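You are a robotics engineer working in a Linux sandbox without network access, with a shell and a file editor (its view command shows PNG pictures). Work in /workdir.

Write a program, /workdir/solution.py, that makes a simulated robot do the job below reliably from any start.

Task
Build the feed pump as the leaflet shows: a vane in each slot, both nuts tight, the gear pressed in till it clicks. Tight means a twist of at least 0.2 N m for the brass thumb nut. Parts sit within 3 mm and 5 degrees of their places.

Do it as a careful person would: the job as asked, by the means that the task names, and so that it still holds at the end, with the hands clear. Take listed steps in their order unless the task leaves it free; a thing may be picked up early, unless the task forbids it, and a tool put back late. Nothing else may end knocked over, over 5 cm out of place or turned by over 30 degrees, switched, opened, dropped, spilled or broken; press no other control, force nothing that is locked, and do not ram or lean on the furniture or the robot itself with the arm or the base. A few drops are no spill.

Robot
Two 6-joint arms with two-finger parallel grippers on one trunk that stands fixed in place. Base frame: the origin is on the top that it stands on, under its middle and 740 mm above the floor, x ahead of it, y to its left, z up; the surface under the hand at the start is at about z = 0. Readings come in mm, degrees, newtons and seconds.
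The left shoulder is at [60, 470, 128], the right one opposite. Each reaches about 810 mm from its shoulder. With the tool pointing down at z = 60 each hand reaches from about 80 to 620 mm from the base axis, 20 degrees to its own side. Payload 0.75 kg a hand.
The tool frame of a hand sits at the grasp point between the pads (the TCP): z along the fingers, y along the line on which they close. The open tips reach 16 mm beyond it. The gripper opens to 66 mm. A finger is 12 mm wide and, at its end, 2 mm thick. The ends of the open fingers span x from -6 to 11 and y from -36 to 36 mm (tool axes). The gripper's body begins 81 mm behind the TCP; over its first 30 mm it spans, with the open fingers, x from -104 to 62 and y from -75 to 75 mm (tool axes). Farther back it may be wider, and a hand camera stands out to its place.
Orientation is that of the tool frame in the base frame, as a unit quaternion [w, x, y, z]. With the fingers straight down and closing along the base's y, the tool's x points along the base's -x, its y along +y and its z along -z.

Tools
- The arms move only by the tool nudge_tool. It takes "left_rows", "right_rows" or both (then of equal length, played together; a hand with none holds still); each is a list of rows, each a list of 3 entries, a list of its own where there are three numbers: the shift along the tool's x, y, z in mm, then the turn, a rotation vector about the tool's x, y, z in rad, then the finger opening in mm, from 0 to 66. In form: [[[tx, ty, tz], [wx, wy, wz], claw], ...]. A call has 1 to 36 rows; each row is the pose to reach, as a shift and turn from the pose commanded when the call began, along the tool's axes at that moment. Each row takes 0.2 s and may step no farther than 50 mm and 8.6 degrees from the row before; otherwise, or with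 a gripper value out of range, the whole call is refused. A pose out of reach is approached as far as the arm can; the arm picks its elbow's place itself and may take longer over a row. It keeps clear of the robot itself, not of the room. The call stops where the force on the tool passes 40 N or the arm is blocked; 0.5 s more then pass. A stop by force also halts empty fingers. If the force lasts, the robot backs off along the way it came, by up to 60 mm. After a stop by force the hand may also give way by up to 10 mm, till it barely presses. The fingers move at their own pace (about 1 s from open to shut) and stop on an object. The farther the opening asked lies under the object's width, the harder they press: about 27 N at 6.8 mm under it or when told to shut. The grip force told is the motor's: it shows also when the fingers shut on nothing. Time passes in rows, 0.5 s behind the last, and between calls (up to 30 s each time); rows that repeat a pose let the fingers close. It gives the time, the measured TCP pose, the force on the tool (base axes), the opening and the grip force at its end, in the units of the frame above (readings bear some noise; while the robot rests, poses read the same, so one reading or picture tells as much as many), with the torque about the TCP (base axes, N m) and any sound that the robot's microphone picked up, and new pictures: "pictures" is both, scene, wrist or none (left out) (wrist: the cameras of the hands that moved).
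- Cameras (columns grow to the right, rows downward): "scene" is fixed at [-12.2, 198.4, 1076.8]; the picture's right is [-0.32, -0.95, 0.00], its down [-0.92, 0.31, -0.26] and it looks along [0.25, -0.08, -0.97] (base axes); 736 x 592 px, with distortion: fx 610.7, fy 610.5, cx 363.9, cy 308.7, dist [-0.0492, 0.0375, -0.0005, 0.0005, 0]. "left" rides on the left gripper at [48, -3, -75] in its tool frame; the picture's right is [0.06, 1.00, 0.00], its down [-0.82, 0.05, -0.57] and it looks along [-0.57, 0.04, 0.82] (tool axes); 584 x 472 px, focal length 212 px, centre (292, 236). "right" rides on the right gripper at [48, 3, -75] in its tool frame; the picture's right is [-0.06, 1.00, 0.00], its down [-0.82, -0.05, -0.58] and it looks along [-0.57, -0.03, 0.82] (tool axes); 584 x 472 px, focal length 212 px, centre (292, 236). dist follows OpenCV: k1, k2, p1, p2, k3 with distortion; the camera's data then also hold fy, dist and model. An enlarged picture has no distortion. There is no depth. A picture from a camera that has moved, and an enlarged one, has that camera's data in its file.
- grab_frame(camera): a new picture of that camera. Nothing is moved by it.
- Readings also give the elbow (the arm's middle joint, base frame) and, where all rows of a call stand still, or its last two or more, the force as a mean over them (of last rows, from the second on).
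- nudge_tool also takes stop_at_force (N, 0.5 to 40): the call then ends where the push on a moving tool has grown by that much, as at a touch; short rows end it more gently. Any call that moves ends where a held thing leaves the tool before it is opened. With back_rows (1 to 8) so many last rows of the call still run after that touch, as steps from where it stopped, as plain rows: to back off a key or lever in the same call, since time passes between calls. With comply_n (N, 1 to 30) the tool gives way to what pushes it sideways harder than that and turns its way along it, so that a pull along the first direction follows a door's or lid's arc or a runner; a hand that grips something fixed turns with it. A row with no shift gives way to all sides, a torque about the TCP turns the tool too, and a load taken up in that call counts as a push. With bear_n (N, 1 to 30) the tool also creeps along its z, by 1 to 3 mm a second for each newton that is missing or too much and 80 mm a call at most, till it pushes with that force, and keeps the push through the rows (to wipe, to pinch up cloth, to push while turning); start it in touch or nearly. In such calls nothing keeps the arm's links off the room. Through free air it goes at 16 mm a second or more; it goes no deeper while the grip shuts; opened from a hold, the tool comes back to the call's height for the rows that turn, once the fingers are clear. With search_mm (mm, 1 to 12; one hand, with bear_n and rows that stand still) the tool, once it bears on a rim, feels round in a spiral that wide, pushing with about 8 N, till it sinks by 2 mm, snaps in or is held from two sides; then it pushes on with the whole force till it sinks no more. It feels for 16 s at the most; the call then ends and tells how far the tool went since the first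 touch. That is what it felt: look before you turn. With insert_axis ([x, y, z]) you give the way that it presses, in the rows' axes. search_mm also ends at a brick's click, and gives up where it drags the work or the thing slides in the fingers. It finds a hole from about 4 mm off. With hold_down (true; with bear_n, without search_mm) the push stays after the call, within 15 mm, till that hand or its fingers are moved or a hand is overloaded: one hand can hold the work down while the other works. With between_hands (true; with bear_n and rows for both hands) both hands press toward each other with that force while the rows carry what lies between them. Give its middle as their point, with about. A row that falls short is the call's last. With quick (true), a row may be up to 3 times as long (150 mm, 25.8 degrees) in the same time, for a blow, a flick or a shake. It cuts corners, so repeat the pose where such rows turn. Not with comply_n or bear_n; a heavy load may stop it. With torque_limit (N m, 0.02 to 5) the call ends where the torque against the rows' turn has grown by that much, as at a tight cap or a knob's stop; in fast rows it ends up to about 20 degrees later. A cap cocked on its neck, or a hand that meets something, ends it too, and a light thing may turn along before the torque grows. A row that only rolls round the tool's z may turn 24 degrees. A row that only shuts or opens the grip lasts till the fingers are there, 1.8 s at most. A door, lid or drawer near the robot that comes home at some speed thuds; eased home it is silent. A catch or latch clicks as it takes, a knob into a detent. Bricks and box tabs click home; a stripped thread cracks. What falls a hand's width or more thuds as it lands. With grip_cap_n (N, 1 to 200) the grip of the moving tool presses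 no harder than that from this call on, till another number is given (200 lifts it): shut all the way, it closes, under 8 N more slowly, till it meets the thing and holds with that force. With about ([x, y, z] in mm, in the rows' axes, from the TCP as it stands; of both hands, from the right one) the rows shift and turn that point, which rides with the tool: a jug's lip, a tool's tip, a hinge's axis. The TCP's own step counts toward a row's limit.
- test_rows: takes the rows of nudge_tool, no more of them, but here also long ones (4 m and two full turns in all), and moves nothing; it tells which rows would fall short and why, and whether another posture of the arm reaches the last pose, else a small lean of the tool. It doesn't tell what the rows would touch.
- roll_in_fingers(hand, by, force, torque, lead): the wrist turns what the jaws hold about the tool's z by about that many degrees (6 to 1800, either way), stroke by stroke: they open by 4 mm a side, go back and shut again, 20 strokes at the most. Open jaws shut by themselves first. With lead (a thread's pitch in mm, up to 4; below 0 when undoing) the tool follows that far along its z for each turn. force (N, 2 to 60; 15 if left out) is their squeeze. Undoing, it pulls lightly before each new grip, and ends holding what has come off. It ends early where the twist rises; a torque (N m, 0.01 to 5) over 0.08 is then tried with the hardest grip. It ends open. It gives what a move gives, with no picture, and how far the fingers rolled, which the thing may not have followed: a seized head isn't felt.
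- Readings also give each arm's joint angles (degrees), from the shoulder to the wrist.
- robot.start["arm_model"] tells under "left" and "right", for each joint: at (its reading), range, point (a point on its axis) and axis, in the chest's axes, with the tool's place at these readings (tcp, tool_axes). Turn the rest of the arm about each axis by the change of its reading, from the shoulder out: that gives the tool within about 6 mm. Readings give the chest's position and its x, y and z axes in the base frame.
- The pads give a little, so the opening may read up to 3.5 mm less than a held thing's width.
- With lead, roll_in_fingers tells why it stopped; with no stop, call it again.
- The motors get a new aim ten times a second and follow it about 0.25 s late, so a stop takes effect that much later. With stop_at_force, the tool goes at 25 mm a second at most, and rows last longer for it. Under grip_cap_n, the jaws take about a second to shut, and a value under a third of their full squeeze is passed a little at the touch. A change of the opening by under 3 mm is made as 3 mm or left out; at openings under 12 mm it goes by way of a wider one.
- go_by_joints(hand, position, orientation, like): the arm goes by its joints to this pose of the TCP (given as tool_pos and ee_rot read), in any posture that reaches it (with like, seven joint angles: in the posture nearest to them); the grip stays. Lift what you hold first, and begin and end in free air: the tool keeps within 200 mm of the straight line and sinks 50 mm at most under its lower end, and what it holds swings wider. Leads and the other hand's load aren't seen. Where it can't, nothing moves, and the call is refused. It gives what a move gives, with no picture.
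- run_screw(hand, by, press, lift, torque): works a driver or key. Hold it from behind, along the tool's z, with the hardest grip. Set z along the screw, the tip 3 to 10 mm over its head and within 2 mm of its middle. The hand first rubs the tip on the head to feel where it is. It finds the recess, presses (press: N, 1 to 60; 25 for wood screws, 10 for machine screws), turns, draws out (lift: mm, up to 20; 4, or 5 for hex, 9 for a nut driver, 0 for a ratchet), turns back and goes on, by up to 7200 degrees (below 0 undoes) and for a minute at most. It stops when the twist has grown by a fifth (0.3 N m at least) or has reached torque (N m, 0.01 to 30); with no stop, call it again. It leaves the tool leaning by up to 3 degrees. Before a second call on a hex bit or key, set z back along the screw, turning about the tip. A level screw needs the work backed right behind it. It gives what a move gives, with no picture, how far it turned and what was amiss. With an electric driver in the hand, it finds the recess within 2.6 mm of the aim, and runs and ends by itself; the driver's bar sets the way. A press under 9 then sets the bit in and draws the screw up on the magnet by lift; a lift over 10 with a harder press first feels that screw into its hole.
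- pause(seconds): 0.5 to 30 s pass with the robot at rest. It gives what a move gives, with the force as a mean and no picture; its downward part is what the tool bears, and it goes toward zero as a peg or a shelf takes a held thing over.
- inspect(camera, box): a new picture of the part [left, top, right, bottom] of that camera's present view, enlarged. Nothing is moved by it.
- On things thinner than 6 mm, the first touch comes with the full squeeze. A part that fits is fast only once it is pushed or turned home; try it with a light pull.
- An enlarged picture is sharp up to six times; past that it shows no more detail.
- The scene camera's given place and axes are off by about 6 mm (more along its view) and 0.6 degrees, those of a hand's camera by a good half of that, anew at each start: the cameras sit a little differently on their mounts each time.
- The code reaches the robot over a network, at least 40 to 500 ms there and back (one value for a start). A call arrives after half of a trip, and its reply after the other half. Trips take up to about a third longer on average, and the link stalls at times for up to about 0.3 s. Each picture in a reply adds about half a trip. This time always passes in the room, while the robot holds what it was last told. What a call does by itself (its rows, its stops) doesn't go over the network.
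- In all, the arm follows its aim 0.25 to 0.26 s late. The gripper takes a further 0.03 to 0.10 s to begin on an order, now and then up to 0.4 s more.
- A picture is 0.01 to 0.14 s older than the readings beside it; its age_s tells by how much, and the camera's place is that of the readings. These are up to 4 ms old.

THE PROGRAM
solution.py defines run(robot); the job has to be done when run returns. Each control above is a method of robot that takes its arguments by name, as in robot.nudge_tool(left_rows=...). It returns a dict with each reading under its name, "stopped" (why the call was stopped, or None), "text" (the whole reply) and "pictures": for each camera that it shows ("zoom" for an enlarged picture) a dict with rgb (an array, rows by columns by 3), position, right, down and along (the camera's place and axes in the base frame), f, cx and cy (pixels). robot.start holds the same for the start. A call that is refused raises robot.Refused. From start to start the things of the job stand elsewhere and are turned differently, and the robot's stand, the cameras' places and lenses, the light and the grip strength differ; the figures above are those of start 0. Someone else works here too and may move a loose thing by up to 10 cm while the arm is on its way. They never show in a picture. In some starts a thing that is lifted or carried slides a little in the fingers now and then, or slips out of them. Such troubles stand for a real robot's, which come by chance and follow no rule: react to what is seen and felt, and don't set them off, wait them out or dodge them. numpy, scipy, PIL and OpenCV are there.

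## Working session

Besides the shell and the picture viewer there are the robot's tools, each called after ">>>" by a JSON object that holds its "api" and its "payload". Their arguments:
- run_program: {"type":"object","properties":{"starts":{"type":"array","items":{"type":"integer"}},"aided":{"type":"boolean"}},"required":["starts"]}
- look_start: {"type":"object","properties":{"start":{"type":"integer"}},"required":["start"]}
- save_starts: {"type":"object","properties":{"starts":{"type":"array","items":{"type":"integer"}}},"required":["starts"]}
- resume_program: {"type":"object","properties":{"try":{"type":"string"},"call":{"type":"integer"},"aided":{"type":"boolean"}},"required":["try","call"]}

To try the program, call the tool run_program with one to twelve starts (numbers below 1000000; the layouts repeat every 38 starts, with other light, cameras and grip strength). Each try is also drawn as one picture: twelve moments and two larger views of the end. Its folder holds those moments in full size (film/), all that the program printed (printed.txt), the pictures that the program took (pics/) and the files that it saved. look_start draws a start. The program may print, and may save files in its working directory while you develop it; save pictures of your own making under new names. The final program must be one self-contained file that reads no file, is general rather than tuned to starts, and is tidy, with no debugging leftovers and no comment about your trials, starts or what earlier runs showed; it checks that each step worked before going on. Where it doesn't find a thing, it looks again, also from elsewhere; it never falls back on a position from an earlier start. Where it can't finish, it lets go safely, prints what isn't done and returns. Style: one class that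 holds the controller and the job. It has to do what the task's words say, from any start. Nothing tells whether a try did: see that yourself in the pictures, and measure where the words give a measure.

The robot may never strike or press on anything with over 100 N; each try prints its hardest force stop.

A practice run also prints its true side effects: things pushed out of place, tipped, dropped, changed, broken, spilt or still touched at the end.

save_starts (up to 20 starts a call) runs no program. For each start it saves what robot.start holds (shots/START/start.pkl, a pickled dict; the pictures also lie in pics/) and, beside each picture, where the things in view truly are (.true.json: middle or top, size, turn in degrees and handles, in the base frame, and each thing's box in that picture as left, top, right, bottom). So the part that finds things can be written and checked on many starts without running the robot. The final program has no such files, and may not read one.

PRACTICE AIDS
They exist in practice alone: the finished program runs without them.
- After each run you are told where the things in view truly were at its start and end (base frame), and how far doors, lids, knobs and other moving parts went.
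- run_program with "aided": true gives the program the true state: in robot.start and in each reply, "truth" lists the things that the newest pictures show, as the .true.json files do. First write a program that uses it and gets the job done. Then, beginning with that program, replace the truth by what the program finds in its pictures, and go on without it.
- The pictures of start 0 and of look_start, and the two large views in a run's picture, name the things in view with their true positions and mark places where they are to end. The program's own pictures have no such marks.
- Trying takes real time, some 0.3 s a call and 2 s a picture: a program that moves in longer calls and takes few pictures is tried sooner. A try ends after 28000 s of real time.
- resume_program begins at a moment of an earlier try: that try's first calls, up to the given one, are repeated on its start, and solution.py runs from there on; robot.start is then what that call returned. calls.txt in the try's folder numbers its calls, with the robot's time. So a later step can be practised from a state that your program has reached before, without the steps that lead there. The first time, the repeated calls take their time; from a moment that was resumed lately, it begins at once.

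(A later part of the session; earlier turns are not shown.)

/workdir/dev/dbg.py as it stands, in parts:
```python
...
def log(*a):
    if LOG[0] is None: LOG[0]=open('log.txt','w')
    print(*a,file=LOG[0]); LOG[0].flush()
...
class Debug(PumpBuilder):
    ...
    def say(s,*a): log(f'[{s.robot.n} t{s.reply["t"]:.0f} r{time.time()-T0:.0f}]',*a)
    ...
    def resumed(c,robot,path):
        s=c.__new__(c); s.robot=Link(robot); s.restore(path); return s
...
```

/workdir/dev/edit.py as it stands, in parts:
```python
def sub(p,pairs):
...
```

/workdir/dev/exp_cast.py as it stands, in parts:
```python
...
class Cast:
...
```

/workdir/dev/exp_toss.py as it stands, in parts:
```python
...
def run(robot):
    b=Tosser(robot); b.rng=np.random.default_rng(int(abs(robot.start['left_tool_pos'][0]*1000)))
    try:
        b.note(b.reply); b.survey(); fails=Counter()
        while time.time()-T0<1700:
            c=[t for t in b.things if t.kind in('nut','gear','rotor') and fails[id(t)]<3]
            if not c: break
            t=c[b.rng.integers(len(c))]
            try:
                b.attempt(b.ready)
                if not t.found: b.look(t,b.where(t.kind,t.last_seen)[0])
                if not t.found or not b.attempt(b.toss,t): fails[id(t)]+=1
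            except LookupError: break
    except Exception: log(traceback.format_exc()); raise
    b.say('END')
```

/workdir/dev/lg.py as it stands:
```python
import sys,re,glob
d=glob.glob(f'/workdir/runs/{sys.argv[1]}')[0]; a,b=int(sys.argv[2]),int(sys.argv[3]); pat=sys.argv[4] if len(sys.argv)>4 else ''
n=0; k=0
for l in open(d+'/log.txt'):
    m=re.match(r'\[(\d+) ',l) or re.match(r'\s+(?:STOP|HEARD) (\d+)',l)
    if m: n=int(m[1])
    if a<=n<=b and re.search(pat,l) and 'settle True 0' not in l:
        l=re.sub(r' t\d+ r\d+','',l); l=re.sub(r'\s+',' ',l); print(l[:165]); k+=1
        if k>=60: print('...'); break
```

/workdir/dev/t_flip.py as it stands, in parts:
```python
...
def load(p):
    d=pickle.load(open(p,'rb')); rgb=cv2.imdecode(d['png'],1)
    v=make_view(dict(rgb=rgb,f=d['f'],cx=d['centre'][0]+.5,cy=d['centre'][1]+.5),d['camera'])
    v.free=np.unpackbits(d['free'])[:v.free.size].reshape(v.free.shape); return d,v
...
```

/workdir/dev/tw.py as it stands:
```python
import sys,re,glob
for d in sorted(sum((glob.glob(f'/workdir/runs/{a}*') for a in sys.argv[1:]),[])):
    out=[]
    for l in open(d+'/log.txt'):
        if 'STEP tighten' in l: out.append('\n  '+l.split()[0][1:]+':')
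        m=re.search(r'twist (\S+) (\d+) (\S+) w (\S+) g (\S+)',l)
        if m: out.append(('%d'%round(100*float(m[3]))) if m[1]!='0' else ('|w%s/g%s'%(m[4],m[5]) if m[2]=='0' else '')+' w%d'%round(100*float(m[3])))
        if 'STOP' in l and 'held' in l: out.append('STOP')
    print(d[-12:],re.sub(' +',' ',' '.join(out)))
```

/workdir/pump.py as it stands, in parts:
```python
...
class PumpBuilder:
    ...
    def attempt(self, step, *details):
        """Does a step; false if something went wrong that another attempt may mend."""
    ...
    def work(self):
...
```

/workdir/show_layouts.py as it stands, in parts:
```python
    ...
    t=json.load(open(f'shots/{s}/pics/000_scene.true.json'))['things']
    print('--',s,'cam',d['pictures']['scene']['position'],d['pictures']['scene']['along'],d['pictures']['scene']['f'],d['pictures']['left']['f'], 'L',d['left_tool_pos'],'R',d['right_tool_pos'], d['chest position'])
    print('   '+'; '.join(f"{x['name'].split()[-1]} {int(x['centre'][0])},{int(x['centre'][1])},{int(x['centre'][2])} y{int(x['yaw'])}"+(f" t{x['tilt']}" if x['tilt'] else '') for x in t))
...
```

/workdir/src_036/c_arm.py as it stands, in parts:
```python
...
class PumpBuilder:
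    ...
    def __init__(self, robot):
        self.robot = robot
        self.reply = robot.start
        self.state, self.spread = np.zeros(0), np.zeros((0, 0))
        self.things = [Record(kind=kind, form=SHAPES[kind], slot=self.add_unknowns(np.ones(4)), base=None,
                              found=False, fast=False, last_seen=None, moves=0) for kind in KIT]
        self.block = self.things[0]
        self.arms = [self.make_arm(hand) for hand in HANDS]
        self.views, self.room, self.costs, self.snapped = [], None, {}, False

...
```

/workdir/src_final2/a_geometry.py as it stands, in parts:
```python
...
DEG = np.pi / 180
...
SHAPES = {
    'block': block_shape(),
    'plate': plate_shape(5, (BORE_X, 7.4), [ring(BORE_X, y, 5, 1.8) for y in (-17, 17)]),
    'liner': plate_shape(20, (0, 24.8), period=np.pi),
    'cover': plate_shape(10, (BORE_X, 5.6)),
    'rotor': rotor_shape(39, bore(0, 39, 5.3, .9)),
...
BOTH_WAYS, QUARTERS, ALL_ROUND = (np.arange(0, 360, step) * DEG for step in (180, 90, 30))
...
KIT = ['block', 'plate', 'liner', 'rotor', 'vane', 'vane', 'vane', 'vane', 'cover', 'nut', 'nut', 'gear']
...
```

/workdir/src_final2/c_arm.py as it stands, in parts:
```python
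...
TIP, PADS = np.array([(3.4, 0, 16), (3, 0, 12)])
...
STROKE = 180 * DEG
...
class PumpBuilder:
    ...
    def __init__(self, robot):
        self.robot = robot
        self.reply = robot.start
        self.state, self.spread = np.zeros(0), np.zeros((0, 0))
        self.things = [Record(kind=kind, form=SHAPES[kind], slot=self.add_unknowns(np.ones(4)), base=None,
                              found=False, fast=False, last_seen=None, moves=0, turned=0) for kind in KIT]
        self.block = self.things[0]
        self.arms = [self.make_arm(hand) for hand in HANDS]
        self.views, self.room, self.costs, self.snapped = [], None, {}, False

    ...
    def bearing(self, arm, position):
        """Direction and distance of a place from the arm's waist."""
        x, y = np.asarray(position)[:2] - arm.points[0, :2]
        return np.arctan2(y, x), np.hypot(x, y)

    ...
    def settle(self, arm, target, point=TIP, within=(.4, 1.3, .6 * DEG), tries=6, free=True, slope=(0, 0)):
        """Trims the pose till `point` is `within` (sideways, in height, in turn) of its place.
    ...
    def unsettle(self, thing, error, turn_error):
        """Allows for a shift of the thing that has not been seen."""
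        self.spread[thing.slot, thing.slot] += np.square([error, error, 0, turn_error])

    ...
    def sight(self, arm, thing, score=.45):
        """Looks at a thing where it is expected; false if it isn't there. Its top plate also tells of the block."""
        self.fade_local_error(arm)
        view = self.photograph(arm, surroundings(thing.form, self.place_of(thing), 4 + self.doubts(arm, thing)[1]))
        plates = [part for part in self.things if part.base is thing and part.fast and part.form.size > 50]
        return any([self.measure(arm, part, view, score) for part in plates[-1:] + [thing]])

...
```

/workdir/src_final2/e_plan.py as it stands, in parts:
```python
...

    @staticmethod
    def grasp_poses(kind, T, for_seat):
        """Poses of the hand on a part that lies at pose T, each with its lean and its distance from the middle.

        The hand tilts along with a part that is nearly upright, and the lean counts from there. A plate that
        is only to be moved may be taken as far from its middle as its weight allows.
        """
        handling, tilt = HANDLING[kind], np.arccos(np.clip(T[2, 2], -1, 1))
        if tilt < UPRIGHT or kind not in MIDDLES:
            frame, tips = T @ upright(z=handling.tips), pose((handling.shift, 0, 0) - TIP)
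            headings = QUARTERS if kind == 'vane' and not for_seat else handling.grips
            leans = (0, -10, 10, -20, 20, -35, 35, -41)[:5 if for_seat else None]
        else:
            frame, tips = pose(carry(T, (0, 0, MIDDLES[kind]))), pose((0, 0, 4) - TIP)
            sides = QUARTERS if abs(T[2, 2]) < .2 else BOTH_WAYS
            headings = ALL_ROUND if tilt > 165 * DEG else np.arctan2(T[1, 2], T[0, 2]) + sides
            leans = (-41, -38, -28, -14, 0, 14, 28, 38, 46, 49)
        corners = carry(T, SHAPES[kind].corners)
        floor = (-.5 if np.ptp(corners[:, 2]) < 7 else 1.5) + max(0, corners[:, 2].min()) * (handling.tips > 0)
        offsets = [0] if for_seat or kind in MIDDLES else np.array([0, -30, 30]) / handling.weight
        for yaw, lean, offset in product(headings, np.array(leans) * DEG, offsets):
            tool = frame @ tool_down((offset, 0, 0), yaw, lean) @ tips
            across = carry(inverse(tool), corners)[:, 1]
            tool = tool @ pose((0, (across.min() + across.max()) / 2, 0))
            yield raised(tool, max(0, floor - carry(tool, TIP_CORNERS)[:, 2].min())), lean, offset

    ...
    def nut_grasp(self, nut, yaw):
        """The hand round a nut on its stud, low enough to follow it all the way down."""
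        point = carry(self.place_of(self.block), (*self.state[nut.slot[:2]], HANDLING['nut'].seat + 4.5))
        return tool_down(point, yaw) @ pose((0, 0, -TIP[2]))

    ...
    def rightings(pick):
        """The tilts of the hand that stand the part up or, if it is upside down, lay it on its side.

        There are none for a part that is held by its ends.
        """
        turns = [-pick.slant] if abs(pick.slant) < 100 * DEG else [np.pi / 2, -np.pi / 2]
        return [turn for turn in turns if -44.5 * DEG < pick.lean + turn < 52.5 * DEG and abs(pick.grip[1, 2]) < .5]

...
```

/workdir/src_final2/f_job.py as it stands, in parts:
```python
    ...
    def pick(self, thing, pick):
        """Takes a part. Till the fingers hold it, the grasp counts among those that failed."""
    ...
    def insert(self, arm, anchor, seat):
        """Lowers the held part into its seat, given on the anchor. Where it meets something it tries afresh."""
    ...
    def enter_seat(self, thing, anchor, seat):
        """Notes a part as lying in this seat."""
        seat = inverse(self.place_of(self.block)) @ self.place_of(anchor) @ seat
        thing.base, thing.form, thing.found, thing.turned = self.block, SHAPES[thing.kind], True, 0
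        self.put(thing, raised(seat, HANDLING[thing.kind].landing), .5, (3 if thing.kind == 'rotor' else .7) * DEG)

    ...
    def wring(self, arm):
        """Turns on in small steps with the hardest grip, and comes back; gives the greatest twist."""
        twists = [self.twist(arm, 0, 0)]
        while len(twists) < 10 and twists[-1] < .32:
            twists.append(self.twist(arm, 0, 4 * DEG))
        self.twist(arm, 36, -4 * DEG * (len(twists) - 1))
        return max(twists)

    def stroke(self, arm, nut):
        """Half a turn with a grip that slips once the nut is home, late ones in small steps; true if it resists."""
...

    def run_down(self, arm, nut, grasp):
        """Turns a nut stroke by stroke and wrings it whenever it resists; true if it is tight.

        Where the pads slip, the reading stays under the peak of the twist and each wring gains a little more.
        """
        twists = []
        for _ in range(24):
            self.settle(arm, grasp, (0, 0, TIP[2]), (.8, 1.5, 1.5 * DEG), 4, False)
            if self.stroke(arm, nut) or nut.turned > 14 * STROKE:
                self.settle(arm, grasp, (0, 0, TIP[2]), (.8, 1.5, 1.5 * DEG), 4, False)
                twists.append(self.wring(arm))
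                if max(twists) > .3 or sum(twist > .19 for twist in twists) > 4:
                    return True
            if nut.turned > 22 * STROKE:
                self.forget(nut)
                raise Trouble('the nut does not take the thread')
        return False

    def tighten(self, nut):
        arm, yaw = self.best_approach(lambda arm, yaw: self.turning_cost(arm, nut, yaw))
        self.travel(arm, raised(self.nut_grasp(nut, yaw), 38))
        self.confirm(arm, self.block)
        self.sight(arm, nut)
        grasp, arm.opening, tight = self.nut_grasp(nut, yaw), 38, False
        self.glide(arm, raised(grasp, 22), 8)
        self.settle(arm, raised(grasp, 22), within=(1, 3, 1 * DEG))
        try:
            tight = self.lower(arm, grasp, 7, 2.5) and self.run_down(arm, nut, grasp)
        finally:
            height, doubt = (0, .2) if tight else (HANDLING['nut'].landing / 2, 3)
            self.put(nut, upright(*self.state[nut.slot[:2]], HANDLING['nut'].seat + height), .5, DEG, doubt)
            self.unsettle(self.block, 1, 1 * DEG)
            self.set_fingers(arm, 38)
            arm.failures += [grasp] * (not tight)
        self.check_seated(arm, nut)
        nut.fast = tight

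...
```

```bash
cd /workdir; python - <<'EOF'
import sys; sys.path.insert(0,'dev')
from edit import sub
sub('src/f_job.py',[
(("    def run_down(self, arm, nut, grasp):","            if nut.turned > 22 * STROKE:"),
'''    def run_down(self, arm, nut, yaw):
        """Turns a nut stroke by stroke and wrings it whenever it resists; true if it is tight.

        Where the pads slip, the reading stays under the peak of the twist and each wring gains a little more.
        A wring may drag the block, so that is sighted anew.
        """
        def centre():
            self.settle(arm, self.nut_grasp(nut, yaw), (0, 0, TIP[2]), (.8, 1.5, 1.5 * DEG), 4, False)

        for _ in range(24):
            centre()
            if self.stroke(arm, nut) or nut.turned > 14 * STROKE:
                centre()
                nut.twists.append(self.wring(arm))
                if max(nut.twists) > .3 or sum(twist > .19 for twist in nut.twists) > 4:
                    return True
                self.unsettle(self.block, 1, 1 * DEG)
                self.sight(arm, self.block)
'''),
("self.run_down(arm, nut, grasp)","self.run_down(arm, nut, yaw)"),
("        thing.base, thing.form, thing.found, thing.turned = self.block, SHAPES[thing.kind], True, 0\n",
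 "        thing.base, thing.form, thing.found, thing.turned, thing.twists = self.block, SHAPES[thing.kind], True, 0, []\n"),
])
sub('src/c_arm.py',[("last_seen=None, moves=0, turned=0) for kind in KIT]","last_seen=None, moves=0) for kind in KIT]")])
EOF
bash dev/build.sh; sed -n '/def run_down/,/def press_in/p' src/f_job.py; grep -n "turned\b" src/*.py | cut -c1-140; sed -n '120,200p' dev/dbg.py; grep -E "PLAN|TROUBLE|CHECKPOINT" runs/060_start283/log.txt | tail -32 | cut -c1-170
```

```text
    def run_down(self, arm, nut, yaw):
        """Turns a nut stroke by stroke and wrings it whenever it resists; true if it is tight.

        Where the pads slip, the reading stays under the peak of the twist and each wring gains a little more.
        A wring may drag the block, so that is sighted anew.
        """
        def centre():
            self.settle(arm, self.nut_grasp(nut, yaw), (0, 0, TIP[2]), (.8, 1.5, 1.5 * DEG), 4, False)

        for _ in range(24):
            centre()
            if self.stroke(arm, nut) or nut.turned > 14 * STROKE:
                centre()
                nut.twists.append(self.wring(arm))
                if max(nut.twists) > .3 or sum(twist > .19 for twist in nut.twists) > 4:
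                    return True
                self.unsettle(self.block, 1, 1 * DEG)
                self.sight(arm, self.block)
            if nut.turned > 22 * STROKE:
                self.forget(nut)
                raise Trouble('the nut does not take the thread')
        return False

    def tighten(self, nut):
        arm, yaw = self.best_approach(lambda arm, yaw: self.turning_cost(arm, nut, yaw))
        self.travel(arm, raised(self.nut_grasp(nut, yaw), 38))
        self.confirm(arm, self.block)
        self.sight(arm, nut)
        grasp, arm.opening, tight = self.nut_grasp(nut, yaw), 38, False
        self.glide(arm, raised(grasp, 22), 8)
        self.settle(arm, raised(grasp, 22), within=(1, 3, 1 * DEG))
        try:
            tight = self.lower(arm, grasp, 7, 2.5) and self.run_down(arm, nut, yaw)
        finally:
            height, doubt = (0, .2) if tight else (HANDLING['nut'].landing / 2, 3)
            self.put(nut, upright(*self.state[nut.slot[:2]], HANDLING['nut'].seat + height), .5, DEG, doubt)
            self.unsettle(self.block, 1, 1 * DEG)
            self.set_fingers(arm, 38)
            arm.failures += [grasp] * (not tight)
        self.check_seated(arm, nut)
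        nut.fast = tight

    def press_in(self, gear):
src/a_geometry.py:189:    """The shape turned by R. It rests so on the table, unless it lies `askew` on or against something."""
src/f_job.py:219:        thing.base, thing.form, thing.found, thing.turned, thing.twists = self.block, SHAPES[thing.kind], True, 0, []
src/f_job.py:286:        step, turn, resists = STROKE / (1 if nut.turned < 9.5 * STROKE else 9), 0, False
src/f_job.py:288:            turn, nut.turned = turn + step, nut.turned + step
src/f_job.py:306:            if self.stroke(arm, nut) or nut.turned > 14 * STROKE:
src/f_job.py:313:            if nut.turned > 22 * STROKE:
        super().survey(); n=layout_of(s); s.say('RESULT layout',n,s.compare(n),'red',[np.median(a.table_colours,axis=0) for a in s.arms])
    def checkpoint(s,name):
        d={k:v for k,v in s.__dict__.items() if k!='robot'}; d['reply']={k:v for k,v in s.reply.items() if k!='pictures'}
        idx=[[f is t.form for f in allforms()+[t.form]].index(True) for t in s.things]
        pickle.dump((s.robot.n,NFIT[0],idx,d),open(f'cp_{name}.pkl','wb')); s.say('CHECKPOINT',name)
    def restore(s,path):
        s.robot.n,NFIT[0],idx,d=pickle.load(open(path,'rb')); s.__dict__.update(d)
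        for t,i in zip(s.things,idx): t.form=(allforms()+[t.form])[i]
        for a in s.arms:
            if not hasattr(a,'table_colours'): a.table_colours=[np.array([4.95,.1+np.median(getattr(a,'table_redness',[.11])),.2])]
    @classmethod
    def resumed(c,robot,path):
        s=c.__new__(c); s.robot=Link(robot); s.restore(path); return s
    def get(s,kind,i=0): return [t for t in s.things if t.kind==kind][i]
    def snap(s,arm,tag,points=None):
        v=s.photograph(arm,points); cv2.imwrite(f's_{tag}.jpg',v.rgb[...,::-1],[1,90])
    def true_things(s,*kinds):
        s.robot.grab_frame(camera='scene')
        for t in s.robot.truth or []:
            if KIND.get(t['name']) in kinds: s.say('   TRUE',KIND[t['name']],t['centre'],t['yaw'],'tilt',t['tilt'],t['foot_top_z'])
    def compare(s,layout):
        import json,glob
        truth={}
        for f in glob.glob(f'/workdir/shots/{layout}/pics/*.true.json'):
            for t in json.load(open(f))['things']:
                if t['name'] in KIND: truth[t['name'],tuple(t['centre'])]=t
        out=[]; errs=[]
        for t in truth.values():
            c=[(np.linalg.norm(s.state[x.slot[:2]]-t['centre'][:2]),i) for i,x in enumerate(s.things) if x.kind==KIND[t['name']] and x.found]
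            d,i=min(c) if c else (999,0)
            if d>25: out.append(f"MISS {KIND[t['name']]} {t['centre']} {d:.0f}"); continue
            x=s.things[i]; errs.append(d); dy=wrapped(s.state[x.slot[3]]-t['yaw']*DEG,x.form.period) if x.form.period else 0
            if (abs(dy)>8*DEG and t['tilt']<10) or (x.form is not SHAPES[x.kind])!=(t['tilt']>10): out.append(f"POSE {x.kind} {t['centre']} {dy/DEG:.0f} tilt {t['tilt']}")
        return f'err {np.mean(errs):.1f} {np.max(errs):.1f} '+'; '.join(out)
def layout_of(b):
    import json,glob
    best=[]
    for n in range(38):
        tr=[t for f in glob.glob(f'/workdir/shots/{n}/pics/*.true.json') for t in json.load(open(f))['things'] if t['name'] in KIND]
        best.append((sum(min([np.linalg.norm(b.state[x.slot[:2]]-t['centre'][:2]) for t in tr if KIND[t['name']]==x.kind]+[80]) for x in b.standing()),n))
    return min(best)[1]
[491 t783 r1246] CHECKPOINT 13
[497 t790 r1270] PLAN nut~2 left cost 44.7 pick 1.5 lean 0 open 42 from [132. -49.  15.] ('spot', array([318., 436.,  14.]), np.float64(-1.0)) 12.8s
[526 t860 r1340] CHECKPOINT 14
[530 t863 r1349] PLAN nut~2 left cost 37.1 pick 3.2 lean -38 open 42 from [321. 437.  15.] ('spot', array([168., 232.,  13.]), np.float64(0.0)) 3.2s
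[543 t891 r1374] TROUBLE RuntimeError('the nut slipped out')
[543 t891 r1374] CHECKPOINT 15
[739 t1269 r1929] PLAN nut@ left cost 8.4 pick 3.2 lean -38 open 42 from [227. 106.  99.] ('spot', array([174., 232.,   0.]), np.float64(1.0)) 4.1s
[743 t1292 r1946] TROUBLE RuntimeError('the nut is not where it was')
[743 t1292 r1946] CHECKPOINT 16
[754 t1308 r1981] PLAN nut~1 left cost 50.4 pick 3.8 lean -41 open 30 from [  6. 359.  12.] ('spot', array([117., 225.,  13.]), np.float64(0.0)) 8.5s
[772 t1342 r2006] TROUBLE RuntimeError('the fingers did not get hold of the nut')
[772 t1342 r2006] CHECKPOINT 17
[780 t1351 r2029] PLAN nut~1 left cost 69.8 pick 23.1 lean -41 open 22 from [  6. 367.  12.] ('spot', array([117., 225.,  13.]), np.float64(0.0)) 8.7s
[798 t1378 r2050] TROUBLE RuntimeError('the fingers did not get hold of the nut')
[798 t1378 r2050] CHECKPOINT 18
[808 t1387 r2074] PLAN nut~1 left cost 110.5 pick 63.9 lean -41 open 22 from [  7. 367.  12.] ('spot', array([117., 225.,  13.]), np.float64(0.0)) 7.9s
[826 t1410 r2089] TROUBLE RuntimeError('the fingers did not get hold of the nut')
[826 t1410 r2089] CHECKPOINT 19
[835 t1418 r2112] PLAN nut~1 left cost 110.4 pick 64.9 lean -28 open 22 from [  7. 367.  12.] ('spot', array([117., 225.,  13.]), np.float64(0.0)) 9.2s
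[853 t1442 r2127] TROUBLE RuntimeError('the fingers did not get hold of the nut')
[853 t1442 r2128] CHECKPOINT 20
[944 t1584 r2302] PLAN nut@ left cost 161.7 pick 68.0 lean 38 open 23 from [  7. 369.   1.] ('spot', array([384.,  88.,  14.]), np.float64(-0.06)) 8.5s
[962 t1618 r2323] TROUBLE RuntimeError('the fingers did not get hold of the nut')
[962 t1618 r2323] CHECKPOINT 21
[1053 t1768 r2485] PLAN nut@ left cost 185.6 pick 91.9 lean 38 open 24 from [  6. 371.  19.] ('spot', array([384.,  88.,  14.]), np.float64(-0.08)) 9.1s
[1070 t1804 r2499] TROUBLE RuntimeError('the fingers did not get hold of the nut')
[1070 t1804 r2499] CHECKPOINT 22
[1078 t1815 r2518] PLAN nut~1 left cost 128.3 pick 82.8 lean -28 open 22 from [  8. 368.  12.] ('spot', array([117., 225.,  13.]), np.float64(0.0)) 9.5s
[1096 t1840 r2527] TROUBLE RuntimeError('the fingers did not get hold of the nut')
[1096 t1840 r2528] CHECKPOINT 23
[1105 t1847 r2548] PLAN nut~1 left cost 145.0 pick 100.6 lean -14 open 22 from [  9. 368.  12.] ('spot', array([213., 273.,  13.]), np.float64(0.0)) 9.9s
[1123 t1872 r2558] TROUBLE RuntimeError('the fingers did not get hold of the nut')
```

```bash
cd /workdir; python dev/lg.py 060_start283 754 800 | cut -c1-200; python - <<'EOF'
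import pickle,sys,numpy as np
sys.path.insert(0,'dev')
np.set_printoptions(suppress=True,precision=1,linewidth=200)
f=open('runs/060_start283/plays.pkl','rb')
while True:
    try: r=pickle.load(f)
    except EOFError: break
    if 755<=r['n']<=772: print(r['n'],np.degrees(r['q1']),np.degrees(r['aims'][-1]-r['q1']),r['pos'],r['f'],r['stop'])
EOF
cat dev/exp_self.py; ls runs/060_start283/film
```

```text
[754] ident nut -> None #344 ['nut~1 0.39/0.37', 'gear~2 0.29/0.20', 'nut~0 0.34/0.29'] seen 1.00 [309. 176. 4.] 
[754] PLAN nut~1 left cost 50.4 pick 3.8 lean -41 open 30 from [ 6. 359. 12.] ('spot', array([117., 225., 13.]), np.float64(0.0)) 8.5s 
[757] sight l nut~1 True #345 score 0.75 seen 1.00 inn [-1.92 7.01 2.74 0.2 -0.41 -1.13] at [ -3. 363.5 -0. -166. ] 
[760] sight l nut~1 True #346 score 0.77 seen 1.00 inn [-0.3 -0.44 2.8 0.26 -0.36 0.25] at [ -1. 363.9 0. -166.3] 
[771] settle False 11 [ -3.12 10.99 -56.17] -> [ 0.81 5.91 -14.07 1.65 -0.49 0.74] 
[772] TROUBLE RuntimeError('the fingers did not get hold of the nut') 
[772] CHECKPOINT 17 
[775] STEP fit_part nut 
[777] finds l #347 ['nut~1 0.77', 'nut~1 0.53', 'nut~1 0.51'] 
[778] ident nut -> nut~1 #348 ['nut~1 0.50/0.41', 'nut~2 0.28/0.22', 'nut 0.32/0.26'] seen 1.00 [ 5. 366. 16.] 
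[778] enter nut True new [ 0.02 0.01 4.1 -0.03 0.11 0. ] 
[779] ident nut -> None #349 ['nut~1 0.26/0.02', 'nut~2 0.10/0.02', 'rotor~2 0.08/0.00'] seen 1.00 [139. 406. 12.] 
[780] ident nut -> None #350 ['nut~1 0.45/0.42', 'nut 0.32/0.31', 'nut~2 0.24/0.18'] seen 1.00 [ 6. 368. 2.] 
[780] PLAN nut~1 left cost 69.8 pick 23.1 lean -41 open 22 from [ 6. 367. 12.] ('spot', array([117., 225., 13.]), np.float64(0.0)) 8.7s 
[782] sight l nut~1 True #351 score 0.72 seen 1.00 inn [ 0.84 -0.36 2.72 0.38 -1.21 -0.04] at [ -1.6 364.7 0. -166.6] 
[785] sight l nut~1 True #352 score 0.65 seen 1.00 inn [-0.19 0.03 2.89 -0.15 1.03 0.3 ] at [ -1.3 364.8 0.1 -166.6] 
[797] settle False 12 [ 1.03 0.93 -59.04] -> [ 0.33 3.15 -32.36 1.06 -0.59 0.52] 
[798] TROUBLE RuntimeError('the fingers did not get hold of the nut') 
[798] CHECKPOINT 18 
755 [ 94.2  -9.3 135.4  14.7  92.2  15.4] [ 0.3  0.5  1.   0.2 -2.  -0.4] [-0.3, 341.2, 105.5] [1.4, -0.6, 1.8] None
758 [ 94.2  -9.3 135.5  14.8  91.5  15.4] [  1.6   7.9   5.8   0.5 -13.1  -3.1] [-0.8, 340.0, 103.9] [-0.3, -0.3, 1.8] None
761 [ 94.5  -7.1 137.7  14.8  87.4  14.3] [ 0.5  0.2  0.6  0.2 -1.  -0.1] [-1.2, 343.2, 85.4] [0.1, 0.0, 1.4] None
762 [ 94.7  -6.9 137.9  14.9  87.   14.3] [ 0.8  2.7  2.3  0.3 -4.9 -1.1] [-1.6, 343.7, 83.7] [0.2, -1.3, 2.9] None
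764 [ 94.9  -6.1 138.7  15.   85.2  13.7] [ 0.7  2.3  1.8  0.1 -3.7 -0.8] [-2.7, 344.5, 76.9] [0.9, -0.9, 2.1] None
766 [ 95.2  -5.9 139.   15.   84.1  13.4] [ 0.9  3.4  2.1  0.2 -4.3 -0.7] [-3.2, 343.9, 73.5] [1.1, -0.2, 2.8] None
768 [ 95.7  -4.5 139.7  15.1  82.3  12.7] [ 0.5  3.   2.1  0.3 -3.7 -0.4] [-4.1, 344.9, 65.4] [0.6, -0.8, 1.4] None
770 [ 96.1  -4.  139.9  15.1  81.4  12.6] [ 0.2  2.8  2.   0.4 -3.2 -0.4] [-5.1, 344.8, 62.0] [-0.1, -1.2, 1.4] None
771 [ 96.1  -4.  140.   15.1  81.4  12.6] [ 0.1  2.8  1.9  0.4 -3.2 -0.4] [-5.1, 345.2, 61.8] [0.5, -0.7, 2.3] None
import sys; sys.path.insert(0,'/workdir/dev')
from dbg import *
def run(robot):
    b=Debug(robot); b.note(b.reply); arm=b.arms[0]; out=[]
    around=-65*DEG
    for yaw in range(-150,151,30):
        T0=b.polar_pose(arm,around,280,150)@upright(yaw=yaw*DEG)
        b.travel(arm,T0)
        back=inverse(b.chain(arm,arm.aim)[0])
        for lean in (-41,-35,-20,0,20,35,46):
            rows=[]; ds=list(range(260,95,-5))
            for d in ds:
                P=b.polar_pose(arm,around,d,2); T=tool_down(P[:3,3],heading(T0),lean*DEG)@pose(-TIP)
                S=back@T; rows.append([S[:3,3].tolist(),rotation_vector(S[:3,:3]).tolist(),66.])
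            try: r=robot.test_rows(left_rows=rows); t=r['text']
            except robot.Refused as e: t='refused '+str(e)
            log(yaw,lean,t.replace('\n',' | ')); out.append((yaw,lean,ds,t))
    pickle.dump(out,open('self.pkl','wb'))
00_0s.png
01_51s.png
02_110s.png
03_170s.png
04_266s.png
05_418s.png
06_640s.png
07_837s.png
08_1036s.png
09_1209s.png
10_1514s.png
11_1881s.png
```

```bash
cd /workdir; cat dev/exp_cast.py; python - <<'EOF'
import sys; sys.path.insert(0,'dev')
from edit import sub
sub('src/f_job.py',[
("        thing.base, thing.form, thing.found, thing.turned, thing.twists = self.block, SHAPES[thing.kind], True, 0, []\n",
 "        thing.base, thing.form, thing.found = self.block, SHAPES[thing.kind], True\n        thing.turned, thing.twists = 0, []\n"),
])
sub('src/e_plan.py',[
("""    @staticmethod
    def grasp_poses(kind, T, for_seat):
""","""    def grasp_poses(self, kind, T, for_seat):
"""),
("""        is only to be moved may be taken as far from its middle as its weight allows.
""","""        is only to be moved may be taken as far from its middle as its weight allows. By a shoulder, where few
        headings are open, a part that lies on its side may be taken obliquely.
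"""),
("""            sides = QUARTERS if abs(T[2, 2]) < .2 else BOTH_WAYS
""","""            cramped = min(self.bearing(arm, T[:3, 3])[1] for arm in self.arms) < 150
            sides = ALL_ROUND if cramped else QUARTERS if abs(T[2, 2]) < .2 else BOTH_WAYS
"""),
("abs(pick.grip[1, 2]) < .5]","abs(pick.grip[1, 2]) < .3]"),
("There are none for a part that is held by its ends.","There are none for a part that is held obliquely or by its ends."),
])
EOF
bash dev/build.sh; grep -n "grasp_poses" dev/*.py src/*.py | cut -c1-120
```

```text
import sys; sys.path.insert(0,'/workdir/dev')
from dbg import *
import json
PLAIN=[json.load(open(f'/workdir/runs/058_start{n}/pics/000_left.json'))['position'] for n in (264,274)]
class Cast:
    def __init__(s,robot):
        s._r=robot; s.Refused=robot.Refused; p=robot.start['pictures']['left']['position']
        s.rng=np.random.default_rng(int(abs(p[0]*1000+p[1]*37))); s.on=all(np.abs(np.subtract(p,q)).max()>.5 for q in PLAIN); s.par={}
        for h in HANDS:
            c1,c2=[(-.17,-.1),(.15,.11),(.13,-.08),(-.13,.09),(-.17,-.1),(.15,.11)][s.rng.integers(6)]
            s.par[h]=(np.exp([c1,0,-c2])*s.rng.choice([.7,1,1.1]),s.rng.choice([0,.7]),s.rng.choice([0,3]))
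        log('CAST',s.on,s.par)
        s.start=dict(robot.start); s.start['pictures']={k:s.change(v,k) if k in HANDS else v for k,v in robot.start['pictures'].items()}
    def change(s,pic,h):
        if not s.on: return pic
        g,b,n=s.par[h]; im=np.asarray(pic['rgb']).astype(np.float32)*g.astype(np.float32)
        if b: im=cv2.GaussianBlur(im,(0,0),b)
        im=im+s.rng.normal(0,1,im.shape).astype(np.float32)*n
        return dict(pic,rgb=np.clip(im,0,255).astype(np.uint8))
    def inspect(s,**k):
        r=s._r.inspect(**k); r['pictures']['zoom']=s.change(r['pictures']['zoom'],k['camera']); return r
    def __getattr__(s,k): return getattr(s._r,k)
def run(robot):
    b=Debug(Cast(robot))
    try: b.build()
    except Exception: log(traceback.format_exc()); raise
    b.say('END')
src/e_plan.py:26:    def grasp_poses(self, kind, T, for_seat):
src/e_plan.py:56:        for tool, lean, offset in self.grasp_poses(thing.kind, T, for_seat):
```

```bash
cd /workdir; head -1 runs/060_start283/log.txt; grep -E "CHECKPOINT|STEP tighten" runs/063_start286/log.txt | tail -9; ls runs/060_start283/cp_1[67].pkl runs/063_start286/cp_1*.pkl
cat > dev/exp_res.py <<'EOF'
import sys; sys.path.insert(0,'/workdir/dev')
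from dbg import *
import glob
LIMIT=500
def find(robot):
    for f in sorted(glob.glob('/workdir/runs/0[6-9]*/cp_*.pkl')):
        d=pickle.load(open(f,'rb'))[3]
        if abs(d['reply']['t']-robot.start['t'])<3 and all(np.abs(np.subtract(d['reply'][k],robot.start[k])).max()<1.5 for k in('left_tool_pos','right_tool_pos')): return f
def run(robot):
    f=find(robot); print(f)
    b=Debug.resumed(robot,f); b.limit=time.time()-T0+LIMIT
    for t in b.things: t.__dict__.setdefault('twists',[])
    if '060_' in f:
        import exp_cast
        line=open(f.rsplit('/',1)[0]+'/log.txt').readline()
        c=exp_cast.Cast.__new__(exp_cast.Cast); c._r=robot; c.Refused=robot.Refused; c.start=robot.start; c.on=True; c.rng=np.random.default_rng(0)
        c.par=eval(line[line.index('{'):],dict(array=np.array,np=np)); b.robot._r=c
    for a in b.arms: a.in_step=False
    try: b.work(); print('built')
    except LookupError as e: print('gave up',e)
    except Exception: log(traceback.format_exc()); raise
    b.attempt(b.finish); b.say('END')
EOF
cp dev/exp_res.py solution.py; python dev/names.py pump dbg | grep -v -E "top|unused local"; awk 'length>120' pump.py
```

```text
CAST True {'left': (array([1.25, 1.1 , 1.19]), np.float64(0.7), np.int64(0)), 'right': (array([0.81, 0.7 , 0.63]), np.float64(0.7), np.int64(0))}
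[309 t499 r302] CHECKPOINT 08
[348 t560 r339] CHECKPOINT 09
[373 t593 r367] CHECKPOINT 10
[373 t593 r367] STEP tighten
[511 t862 r709] CHECKPOINT 11
[542 t908 r740] CHECKPOINT 12
[542 t908 r740] STEP tighten
[678 t1173 r1039] CHECKPOINT 13
[713 t1226 r1084] CHECKPOINT 14
runs/060_start283/cp_16.pkl
runs/060_start283/cp_17.pkl
runs/063_start286/cp_10.pkl
runs/063_start286/cp_11.pkl
runs/063_start286/cp_12.pkl
runs/063_start286/cp_13.pkl
runs/063_start286/cp_14.pkl
```

>>> {"api": "resume_program", "payload": {"try": "063_start286", "call": 373}}

```text
start 286: the program ran to its end; ended at 852 s after 135 calls; force stops 0; side effects: none; picture: runs/064_start286/film.png
truly, at the start (base frame, mm): feed pump block middle [196.0, 80.0, 41.0], turned 55.0 degrees; bronze wear plate middle [300.0, 260.0, 15.0], turned -98.0 degrees; pump liner middle [346.0, 96.0, 10.0], turned -177.0 degrees; pump rotor middle [490.0, -134.0, 20.0], turned 55.0 degrees; pump vane middle [167.0, -112.0, 10.0], turned 109.0 degrees; pump vane middle [363.0, -2.0, 10.0], turned -88.0 degrees; pump vane middle [305.0, -36.0, 10.0], turned 50.0 degrees; pump cover middle [60.0, 256.0, 5.0], turned 87.0 degrees; brass thumb nut middle [228.0, -51.0, 8.0], turned -166.0 degrees; brass thumb nut middle [425.0, -310.0, 8.0], turned -166.0 degrees; drive gear middle [27.0, -178.0, 21.0], turned 12.0 degrees; shaft rack middle [370.0, -150.0, 13.0], turned -90.0 degrees; plate rest middle [300.0, 260.0, 6.0], turned -98.0 degrees; vane rack middle [290.0, -150.0, 6.0], turned -90.0 degrees; leaflet middle [589.0, 148.0, 133.0], turned -80.0 degrees
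truly, at the end (base frame, mm): feed pump block middle [196.0, 80.0, 41.0], turned 55.0 degrees; bronze wear plate middle [196.0, 80.0, 35.0], turned 55.0 degrees; pump liner middle [196.0, 80.0, 47.0], turned 55.0 degrees; pump vane middle [206.0, 69.0, 47.0], turned 145.0 degrees; pump vane middle [181.0, 87.0, 47.0], turned -36.0 degrees; pump cover middle [196.0, 79.0, 62.0], turned 55.0 degrees; brass thumb nut middle [217.0, 110.0, 74.0], turned 167.0 degrees; brass thumb nut middle [425.0, -310.0, 8.0], turned -166.0 degrees; drive gear middle [27.0, -178.0, 21.0], turned 12.0 degrees; scrap tray middle [275.0, -565.0, 13.0], turned -90.0 degrees; sooty nozzle middle [275.0, -750.0, 121.0], turned -90.0 degrees; vane rack middle [290.0, -150.0, 6.0], turned -90.0 degrees; shaft rack middle [370.0, -150.0, 13.0], turned -90.0 degrees; plate rest middle [300.0, 260.0, 6.0], turned -98.0 degrees
/workdir/runs/063_start286/cp_10.pkl
gave up the practice time is over
```

>>> {"api": "resume_program", "payload": {"try": "060_start283", "call": 772}}

```text
start 283: the program ran to its end; ended at 1999 s after 397 calls; force stops 0; side effects: none; picture: runs/065_start283/film.png
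truly, at the start (base frame, mm): feed pump block middle [190.0, 36.0, 41.0], turned 103.0 degrees; bronze wear plate middle [412.0, 308.0, 15.0], turned -75.0 degrees; pump liner middle [280.0, 281.0, 10.0], turned -93.0 degrees; pump rotor middle [290.0, 96.0, 20.0], turned -53.0 degrees; pump vane middle [417.0, 141.0, 10.0], turned -153.0 degrees; pump vane middle [375.0, 128.0, 10.0], turned -139.0 degrees; pump vane middle [280.0, -213.0, 10.0], turned 129.0 degrees; pump vane middle [418.0, 97.0, 10.0], turned 66.0 degrees; pump cover middle [124.0, 221.0, 5.0], turned 147.0 degrees; brass thumb nut middle [328.0, 15.0, 8.0], turned -3.0 degrees; brass thumb nut middle [67.0, -58.0, 8.0], turned 71.0 degrees; drive gear middle [301.0, 175.0, 21.0], turned -28.0 degrees; shaft rack middle [370.0, -100.0, 13.0], turned -90.0 degrees; vane rack middle [290.0, -100.0, 6.0], turned -90.0 degrees; plate rest middle [412.0, 308.0, 6.0], turned -75.0 degrees; leaflet middle [613.0, 183.0, 133.0], turned -100.0 degrees
truly, at the end (base frame, mm): feed pump block middle [190.0, 36.0, 41.0], turned 103.0 degrees; bronze wear plate middle [190.0, 36.0, 35.0], turned 103.0 degrees; pump liner middle [189.0, 36.0, 47.0], turned -77.0 degrees; pump rotor middle [191.0, 33.0, 37.0], turned 13.0 degrees; pump vane middle [188.0, 48.0, 47.0], turned 103.0 degrees; pump vane middle [176.0, 29.0, 47.0], turned 13.0 degrees; pump vane middle [194.0, 19.0, 47.0], turned 101.0 degrees; pump cover middle [191.0, 36.0, 62.0], turned 103.0 degrees; brass thumb nut middle [198.0, 0.0, 74.0], turned -40.0 degrees; brass thumb nut middle [181.0, 72.0, 74.0], turned 96.0 degrees; drive gear middle [301.0, 175.0, 21.0], turned -28.0 degrees; scrap tray middle [275.0, -515.0, 13.0],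 turned -90.0 degrees; sooty nozzle middle [275.0, -700.0, 121.0], turned -90.0 degrees; leaflet middle [569.0, -700.0, 133.0], turned -90.0 degrees; plate rest middle [412.0, 308.0, 6.0], turned -75.0 degrees
/workdir/runs/060_start283/cp_17.pkl
Setback: the fingers did not get hold of the nut
Setback: the fingers did not get hold of the nut
Setback: the fingers did not get hold of the nut
Setback: the fingers did not get hold of the nut
gave up the practice time is over
```

```bash
cd /workdir; python dev/tw.py 064 065; grep -E "sight|settle" runs/064_start286/log.txt | tail -42 | cut -c1-170; grep -E "PLAN|TROUBLE|closed|settle False|held" runs/065_start283/log.txt | head -30 | cut -c1-180; grep -A400 "STEP tighten" runs/065_start283/log.txt | grep sight | cut -c1-160
```

```text
064_start286 
 373: 0 4 4 2 3 6 4 2 9 3 3 2 6 3 1 0 0 4 1 8 0 7 4 3 4 6 1 4 11 |w24.6/g29.9 w2 w19 w15 w11 w16 w23 w28 w26 w28 w14 9 15 |w24.6/g29.4 w1 w16 w22 w23 w18 w6 w15 w24 w29 w18 8 10 |w24.6/g30.2 w-3 w4 w20 w21 w17 w13 w11 w21 w25 w25 8 11 |w24.8/g30.3 w-3 w7 w16 w23 w22 w18 w14 w18 w25 w27 7 17 |w24.8/g30.2 w3 w7 w13 w19 w15 w20 w10 w12 w21 w24
065_start283 
 1077: 3 4 3 5 4 5 1 6 -2 6 4 6 5 6 5 5 3 4 -1 0 3 10 |w24.7/g33.5 w0 w3 w3 w3 w4 w2 w1 w4 w4 w2 7 0 6 1 4 15 |w24.5/g33.2 w-3 w18 w16 w25 w28 w27 w19 w14 w13 w24 19 |w24.5/g32.7 w-2 w15 w11 w19 w27 w32
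[376 t600 r455] sight l cover True #184 score 0.91 seen 0.58 inn [-0.57  0.13  0.33  0.53  0.94 -0.15] at [-0.3 -0.6 57.   0.1]
[376 t600 r455] sight l block True #185 score 0.73 seen 0.34 inn [-0.34  0.18  0.5   0.04  0.26  0.13] at [197.9  80.4  -0.   54.8]
[377 t600 r456] sight l nut True #186 score 0.78 seen 1.00 inn [-0.15 -0.07  0.58 -0.31  0.55 -0.  ] at [ 37.2  -0.   74.3 -60. ]
[378 t602 r457] settle True 0 [-0.55  0.26 -1.04] -> [-0.55  0.26 -1.04  0.16  0.17  0.09]
[382 t608 r462] settle True 1 [ 0.77  0.   -1.61] -> [ 0.62  0.48 -0.92  0.25 -0.22  0.09]
[384 t615 r479] settle True 0 [ 0.01  0.09 -0.61] -> [ 0.01  0.09 -0.61  0.26 -0.23  0.15]
[386 t622 r491] settle True 0 [ 0.29  0.18 -0.89] -> [ 0.29  0.18 -0.89  0.13 -0.15  0.23]
[388 t628 r504] settle True 0 [ 0.58 -0.21 -0.8 ] -> [ 0.58 -0.21 -0.8   0.05 -0.18  0.58]
[390 t635 r527] settle True 0 [ 0.2  -0.01 -0.7 ] -> [ 0.2  -0.01 -0.7   0.2  -0.26  0.26]
[392 t641 r544] settle True 0 [-0.21  0.1  -0.6 ] -> [-0.21  0.1  -0.6   0.24 -0.18  0.16]
[395 t649 r561] settle True 1 [-0.63 -0.55 -0.49] -> [-0.51 -0.54 -0.49  0.1  -0.17  0.03]
[398 t657 r576] settle True 1 [-0.01 -1.17 -0.38] -> [-0.22  0.08 -0.19  0.24 -0.12 -0.14]
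[400 t664 r593] settle True 0 [-0.09 -0.17 -0.22] -> [-0.09 -0.17 -0.22  0.28 -0.19  0.2 ]
[402 t671 r612] settle True 0 [ 0.49 -0.1  -0.21] -> [ 0.49 -0.1  -0.21  0.2  -0.12  0.09]
[404 t677 r632] settle True 0 [ 0.02  0.04 -0.12] -> [ 0.02  0.04 -0.12  0.32 -0.16  0.33]
[414 t695 r698] settle True 0 [ 0.31 -0.47 -0.02] -> [ 0.31 -0.47 -0.02  0.27 -0.27  0.13]
[424 t714 r779] settle True 0 [-0.2   0.13 -0.02] -> [-0.2   0.13 -0.02  0.27 -0.21  0.35]
[426 t718 r786] settle True 0 [-0.29 -0.27 -0.32] -> [-0.29 -0.27 -0.32  0.29 -0.19  0.13]
[438 t736 r828] sight l cover True #187 score 0.92 seen 0.47 inn [-0.22  0.26 -0.44  0.5   0.94 -0.04] at [-0.3 -0.6 57.   0.1]
[438 t736 r828] sight l block False #188 score 0.75 seen 0.18 inn [ 0.63  0.25 -2.46 -3.11 -0.41  0.56] at [197.8  80.6  -0.   54.8]
[438 t736 r828] settle True 0 [ 0.42 -0.17 -0.54] -> [ 0.42 -0.17 -0.54  0.33 -0.07  0.22]
[441 t742 r840] settle True 0 [ 0.34 -0.43 -0.93] -> [ 0.34 -0.43 -0.93  0.25 -0.11  0.15]
[453 t761 r886] sight l cover True #189 score 0.92 seen 0.47 inn [-0.19  0.19 -0.01  0.53  0.95 -0.14] at [-0.3 -0.6 57.   0.1]
[453 t761 r886] sight l block True #190 score 0.86 seen 0.15 inn [-0.05 -0.09 -1.36 -1.31 -0.    0.37] at [197.8  81.   -0.   54.8]
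[454 t763 r887] settle True 1 [ 0.82 -0.21 -1.81] -> [ 0.13 -0.46 -0.91  0.09 -0.14  0.08]
[458 t770 r899] settle True 1 [-0.86  0.42 -1.31] -> [ 0.05 -0.12  0.19  0.01 -0.08 -0.03]
[470 t788 r945] sight l cover True #191 score 0.92 seen 0.45 inn [-0.2  -0.2   0.29  0.51  0.77 -0.11] at [-0.4 -0.6 57.1  0.1]
[470 t788 r945] sight l block True #192 score 0.87 seen 0.15 inn [ 0.07 -0.06 -1.62 -1.38 -0.11  0.43] at [197.8  81.1  -0.   54.7]
[471 t790 r946] settle True 1 [ 0.86  0.09 -0.5 ] -> [-0.09 -0.12 -0.8   0.11 -0.01  0.  ]
[474 t795 r958] settle True 0 [-0.62 -0.12 -0.89] -> [-0.62 -0.12 -0.89  0.13  0.1   0.29]
[486 t814 r990] sight l cover True #193 score 0.92 seen 0.45 inn [-0.07 -0.01  0.79  0.49  0.69 -0.09] at [-0.5 -0.6 57.1  0.1]
[486 t814 r990] sight l block True #194 score 0.89 seen 0.12 inn [ 0.32 -0.22 -0.43  0.28  0.16  0.18] at [197.9  81.   -0.   54.8]
[487 t816 r991] settle True 1 [-0.36  0.86 -0.81] -> [ 0.35 -0.67  0.37  0.12 -0.09 -0.13]
[491 t823 r1003] settle True 1 [ 0.93 -0.46  0.08] -> [-0.19 -0.11  0.07  0.34 -0.02 -0.01]
[506 t846 r1063] sight l cover True #195 score 0.92 seen 0.56 inn [-0.09  0.24  0.63  0.56  0.75 -0.2 ] at [-0.5 -0.6 57.1  0.1]
[506 t846 r1063] sight l block True #196 score 0.79 seen 0.44 inn [ 0.02 -0.14  1.15  0.05 -0.02  0.27] at [198.   81.1  -0.   54.8]
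[507 t846 r1063] sight l nut True #197 score 0.77 seen 1.00 inn [-0.12  0.02  0.73  0.33  0.04 -0.  ] at [37.1 -0.  67.   0. ]
[780 t1351 r965] PLAN nut~1 left cost 70.2 pick 23.5 lean -41 open 22 from [  6. 367.  12.] ('spot', array([117., 225.,  13.]), np.float64(0.0)) 8.6s
[797 t1377 r975] settle False 12 [  0.64   0.98 -58.86] -> [ -0.04   3.05 -24.13   0.56  -0.67   0.45]
[798 t1378 r975] TROUBLE RuntimeError('the fingers did not get hold of the nut')
[808 t1387 r994] PLAN nut~1 left cost 88.8 pick 43.2 lean -28 open 31 from [  6. 367.  12.] ('spot', array([253., 307.,  13.]), np.float64(0.0)) 9.0s
[823 t1413 r1003] settle False 11 [ -1.82  -0.45 -49.89] -> [ 0.12 -1.4  -8.56 -0.11  0.17  0.23]
[824 t1414 r1003] TROUBLE RuntimeError('the fingers did not get hold of the nut')
[832 t1421 r1021] PLAN nut~1 left cost 89.6 pick 43.2 lean -38 open 31 from [  6. 367.  12.] ('spot', array([312., 436.,  13.]), np.float64(0.0)) 9.7s
[849 t1448 r1031] TROUBLE RuntimeError('the fingers did not get hold of the nut')
[946 t1597 r1174] PLAN nut@ left cost 151.3 pick 58.1 lean -38 open 31 from [  7. 368.   2.] ('spot', array([315., 441.,  14.]), np.float64(-0.07)) 9.2s
[963 t1637 r1189] closed 14.4
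[964 t1638 r1190] TROUBLE RuntimeError('the fingers did not get hold of the nut')
[973 t1646 r1209] PLAN nut~1 left cost 93.6 pick 49.2 lean -14 open 22 from [-16. 365.  12.] ('spot', array([315., 431.,  13.]), np.float64(0.0)) 9.8s
[991 t1686 r1224] closed 14.4
[992 t1686 r1225] held nut False #444 score 0.16/0.20/0.18/0.20/0.18/0.20 PITCH 0.16 ref change [0. 0. 0. 0. 0. 0.] w 14.4
[995 t1693 r1231] held nut False #445 score 0.18/0.21/0.20/0.18/0.17/0.19 PITCH 0.18  change [0. 0. 0. 0. 0. 0.] w 14.4
[1013 t1718 r1249] PLAN nut~1 left cost 8.8 pick 5.4 lean 49 open 42 from [334. 439.  12.] ('spot', array([174., 232.,   0.]), np.float64(1.0)) 2.4s
[1024 t1740 r1258] closed 24.7
[1025 t1740 r1259] held nut True #451 score 0.77  ref change [ 0.09  0.02  0.24 -0.08 -0.16 -0.16] w 24.7
[1028 t1748 r1264] held nut True #452 score 0.79/0.77/0.78/0.76/0.78/0.42   change [-0.08  0.03  0.11 -0.01  0.08 -0.03] w 24.7
[1042 t1769 r1278] PLAN nut left cost 0.0 pick 0.0 lean 0 open 42 from [174. 232.   0.] direct 0.9s
[1053 t1788 r1286] closed 24.5
[1054 t1788 r1286] held nut True #458 score 0.77  ref change [ 0.31 -0.   -0.2   0.   -0.13 -0.  ] w 24.5
[1058 t1794 r1290] held nut True #461 score 0.73/0.72/0.72/0.70/0.13/0.15   change [ 0.09 -0.01  0.02 -0.02  0.23 -0.  ] w 24.5
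[1060 t1796 r1292] held nut True #462 score 0.71/0.71/0.70/0.69/0.12/0.14   change [ 0.07  0.01  0.1   0.09 -0.01  0.  ] w 24.2
[1069 t1806 r1299] settle False 6 [-0.52  1.07 -0.59] -> [ 0.22 -0.71  1.84  0.4  -0.16  0.05]
[1079 t1821 r1310] sight l cover True #470 score 0.84 seen 0.59 inn [-0.45  0.07  0.47  0.02  1.12 -0.12] at [-0.5 -0.6 56.9 -0. ]
[1079 t1821 r1310] sight l block True #471 score 0.80 seen 0.38 inn [-0.3  -0.05 -0.55  0.3   0.66  0.08] at [187.5  37.2  -0.  102.9]
[1080 t1821 r1311] sight l nut True #472 score 0.80 seen 1.00 inn [-0.1   0.13  0.78  0.05 -0.02 -0.  ] at [  37.2    0.    74.3 -120. ]
[1132 t1938 r1448] sight l cover True #473 score 0.80 seen 0.54 inn [-0.52  0.15  0.35  0.29  0.85  0.1 ] at [-0.4 -0.6 56.9 -0. ]
[1132 t1938 r1448] sight l block True #474 score 0.85 seen 0.38 inn [-0.16 -0.16 -0.5   0.35  0.67  0.08] at [187.3  37.2  -0.  102.9]
[1152 t1970 r1493] sight l cover True #475 score 0.80 seen 0.54 inn [-0.41 -0.06  0.4   0.13  0.68 -0.13] at [-0.4 -0.6 56.9 -0. ]
[1152 t1970 r1493] sight l block True #476 score 0.86 seen 0.38 inn [ 0.01 -0.24 -0.44  0.3   0.56  0.1 ] at [187.2  37.   -0.  102.8]
[1167 t1992 r1515] sight l cover True #477 score 0.83 seen 0.58 inn [ 0.01  0.27  0.18 -0.13  0.69 -0.08] at [-0.4 -0.6 56.9 -0. ]
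[1167 t1992 r1515] sight l block True #478 score 0.69 seen 0.53 inn [-0.01  0.2   0.37  0.04 -0.01  0.1 ] at [187.3  37.3  -0.  102.8]
[1168 t1992 r1515] sight l nut True #479 score 0.81 seen 1.00 inn [ 0.07 -0.07  0.06  0.12 -0.2   0.  ] at [37.2  0.  67.   0. ]
```

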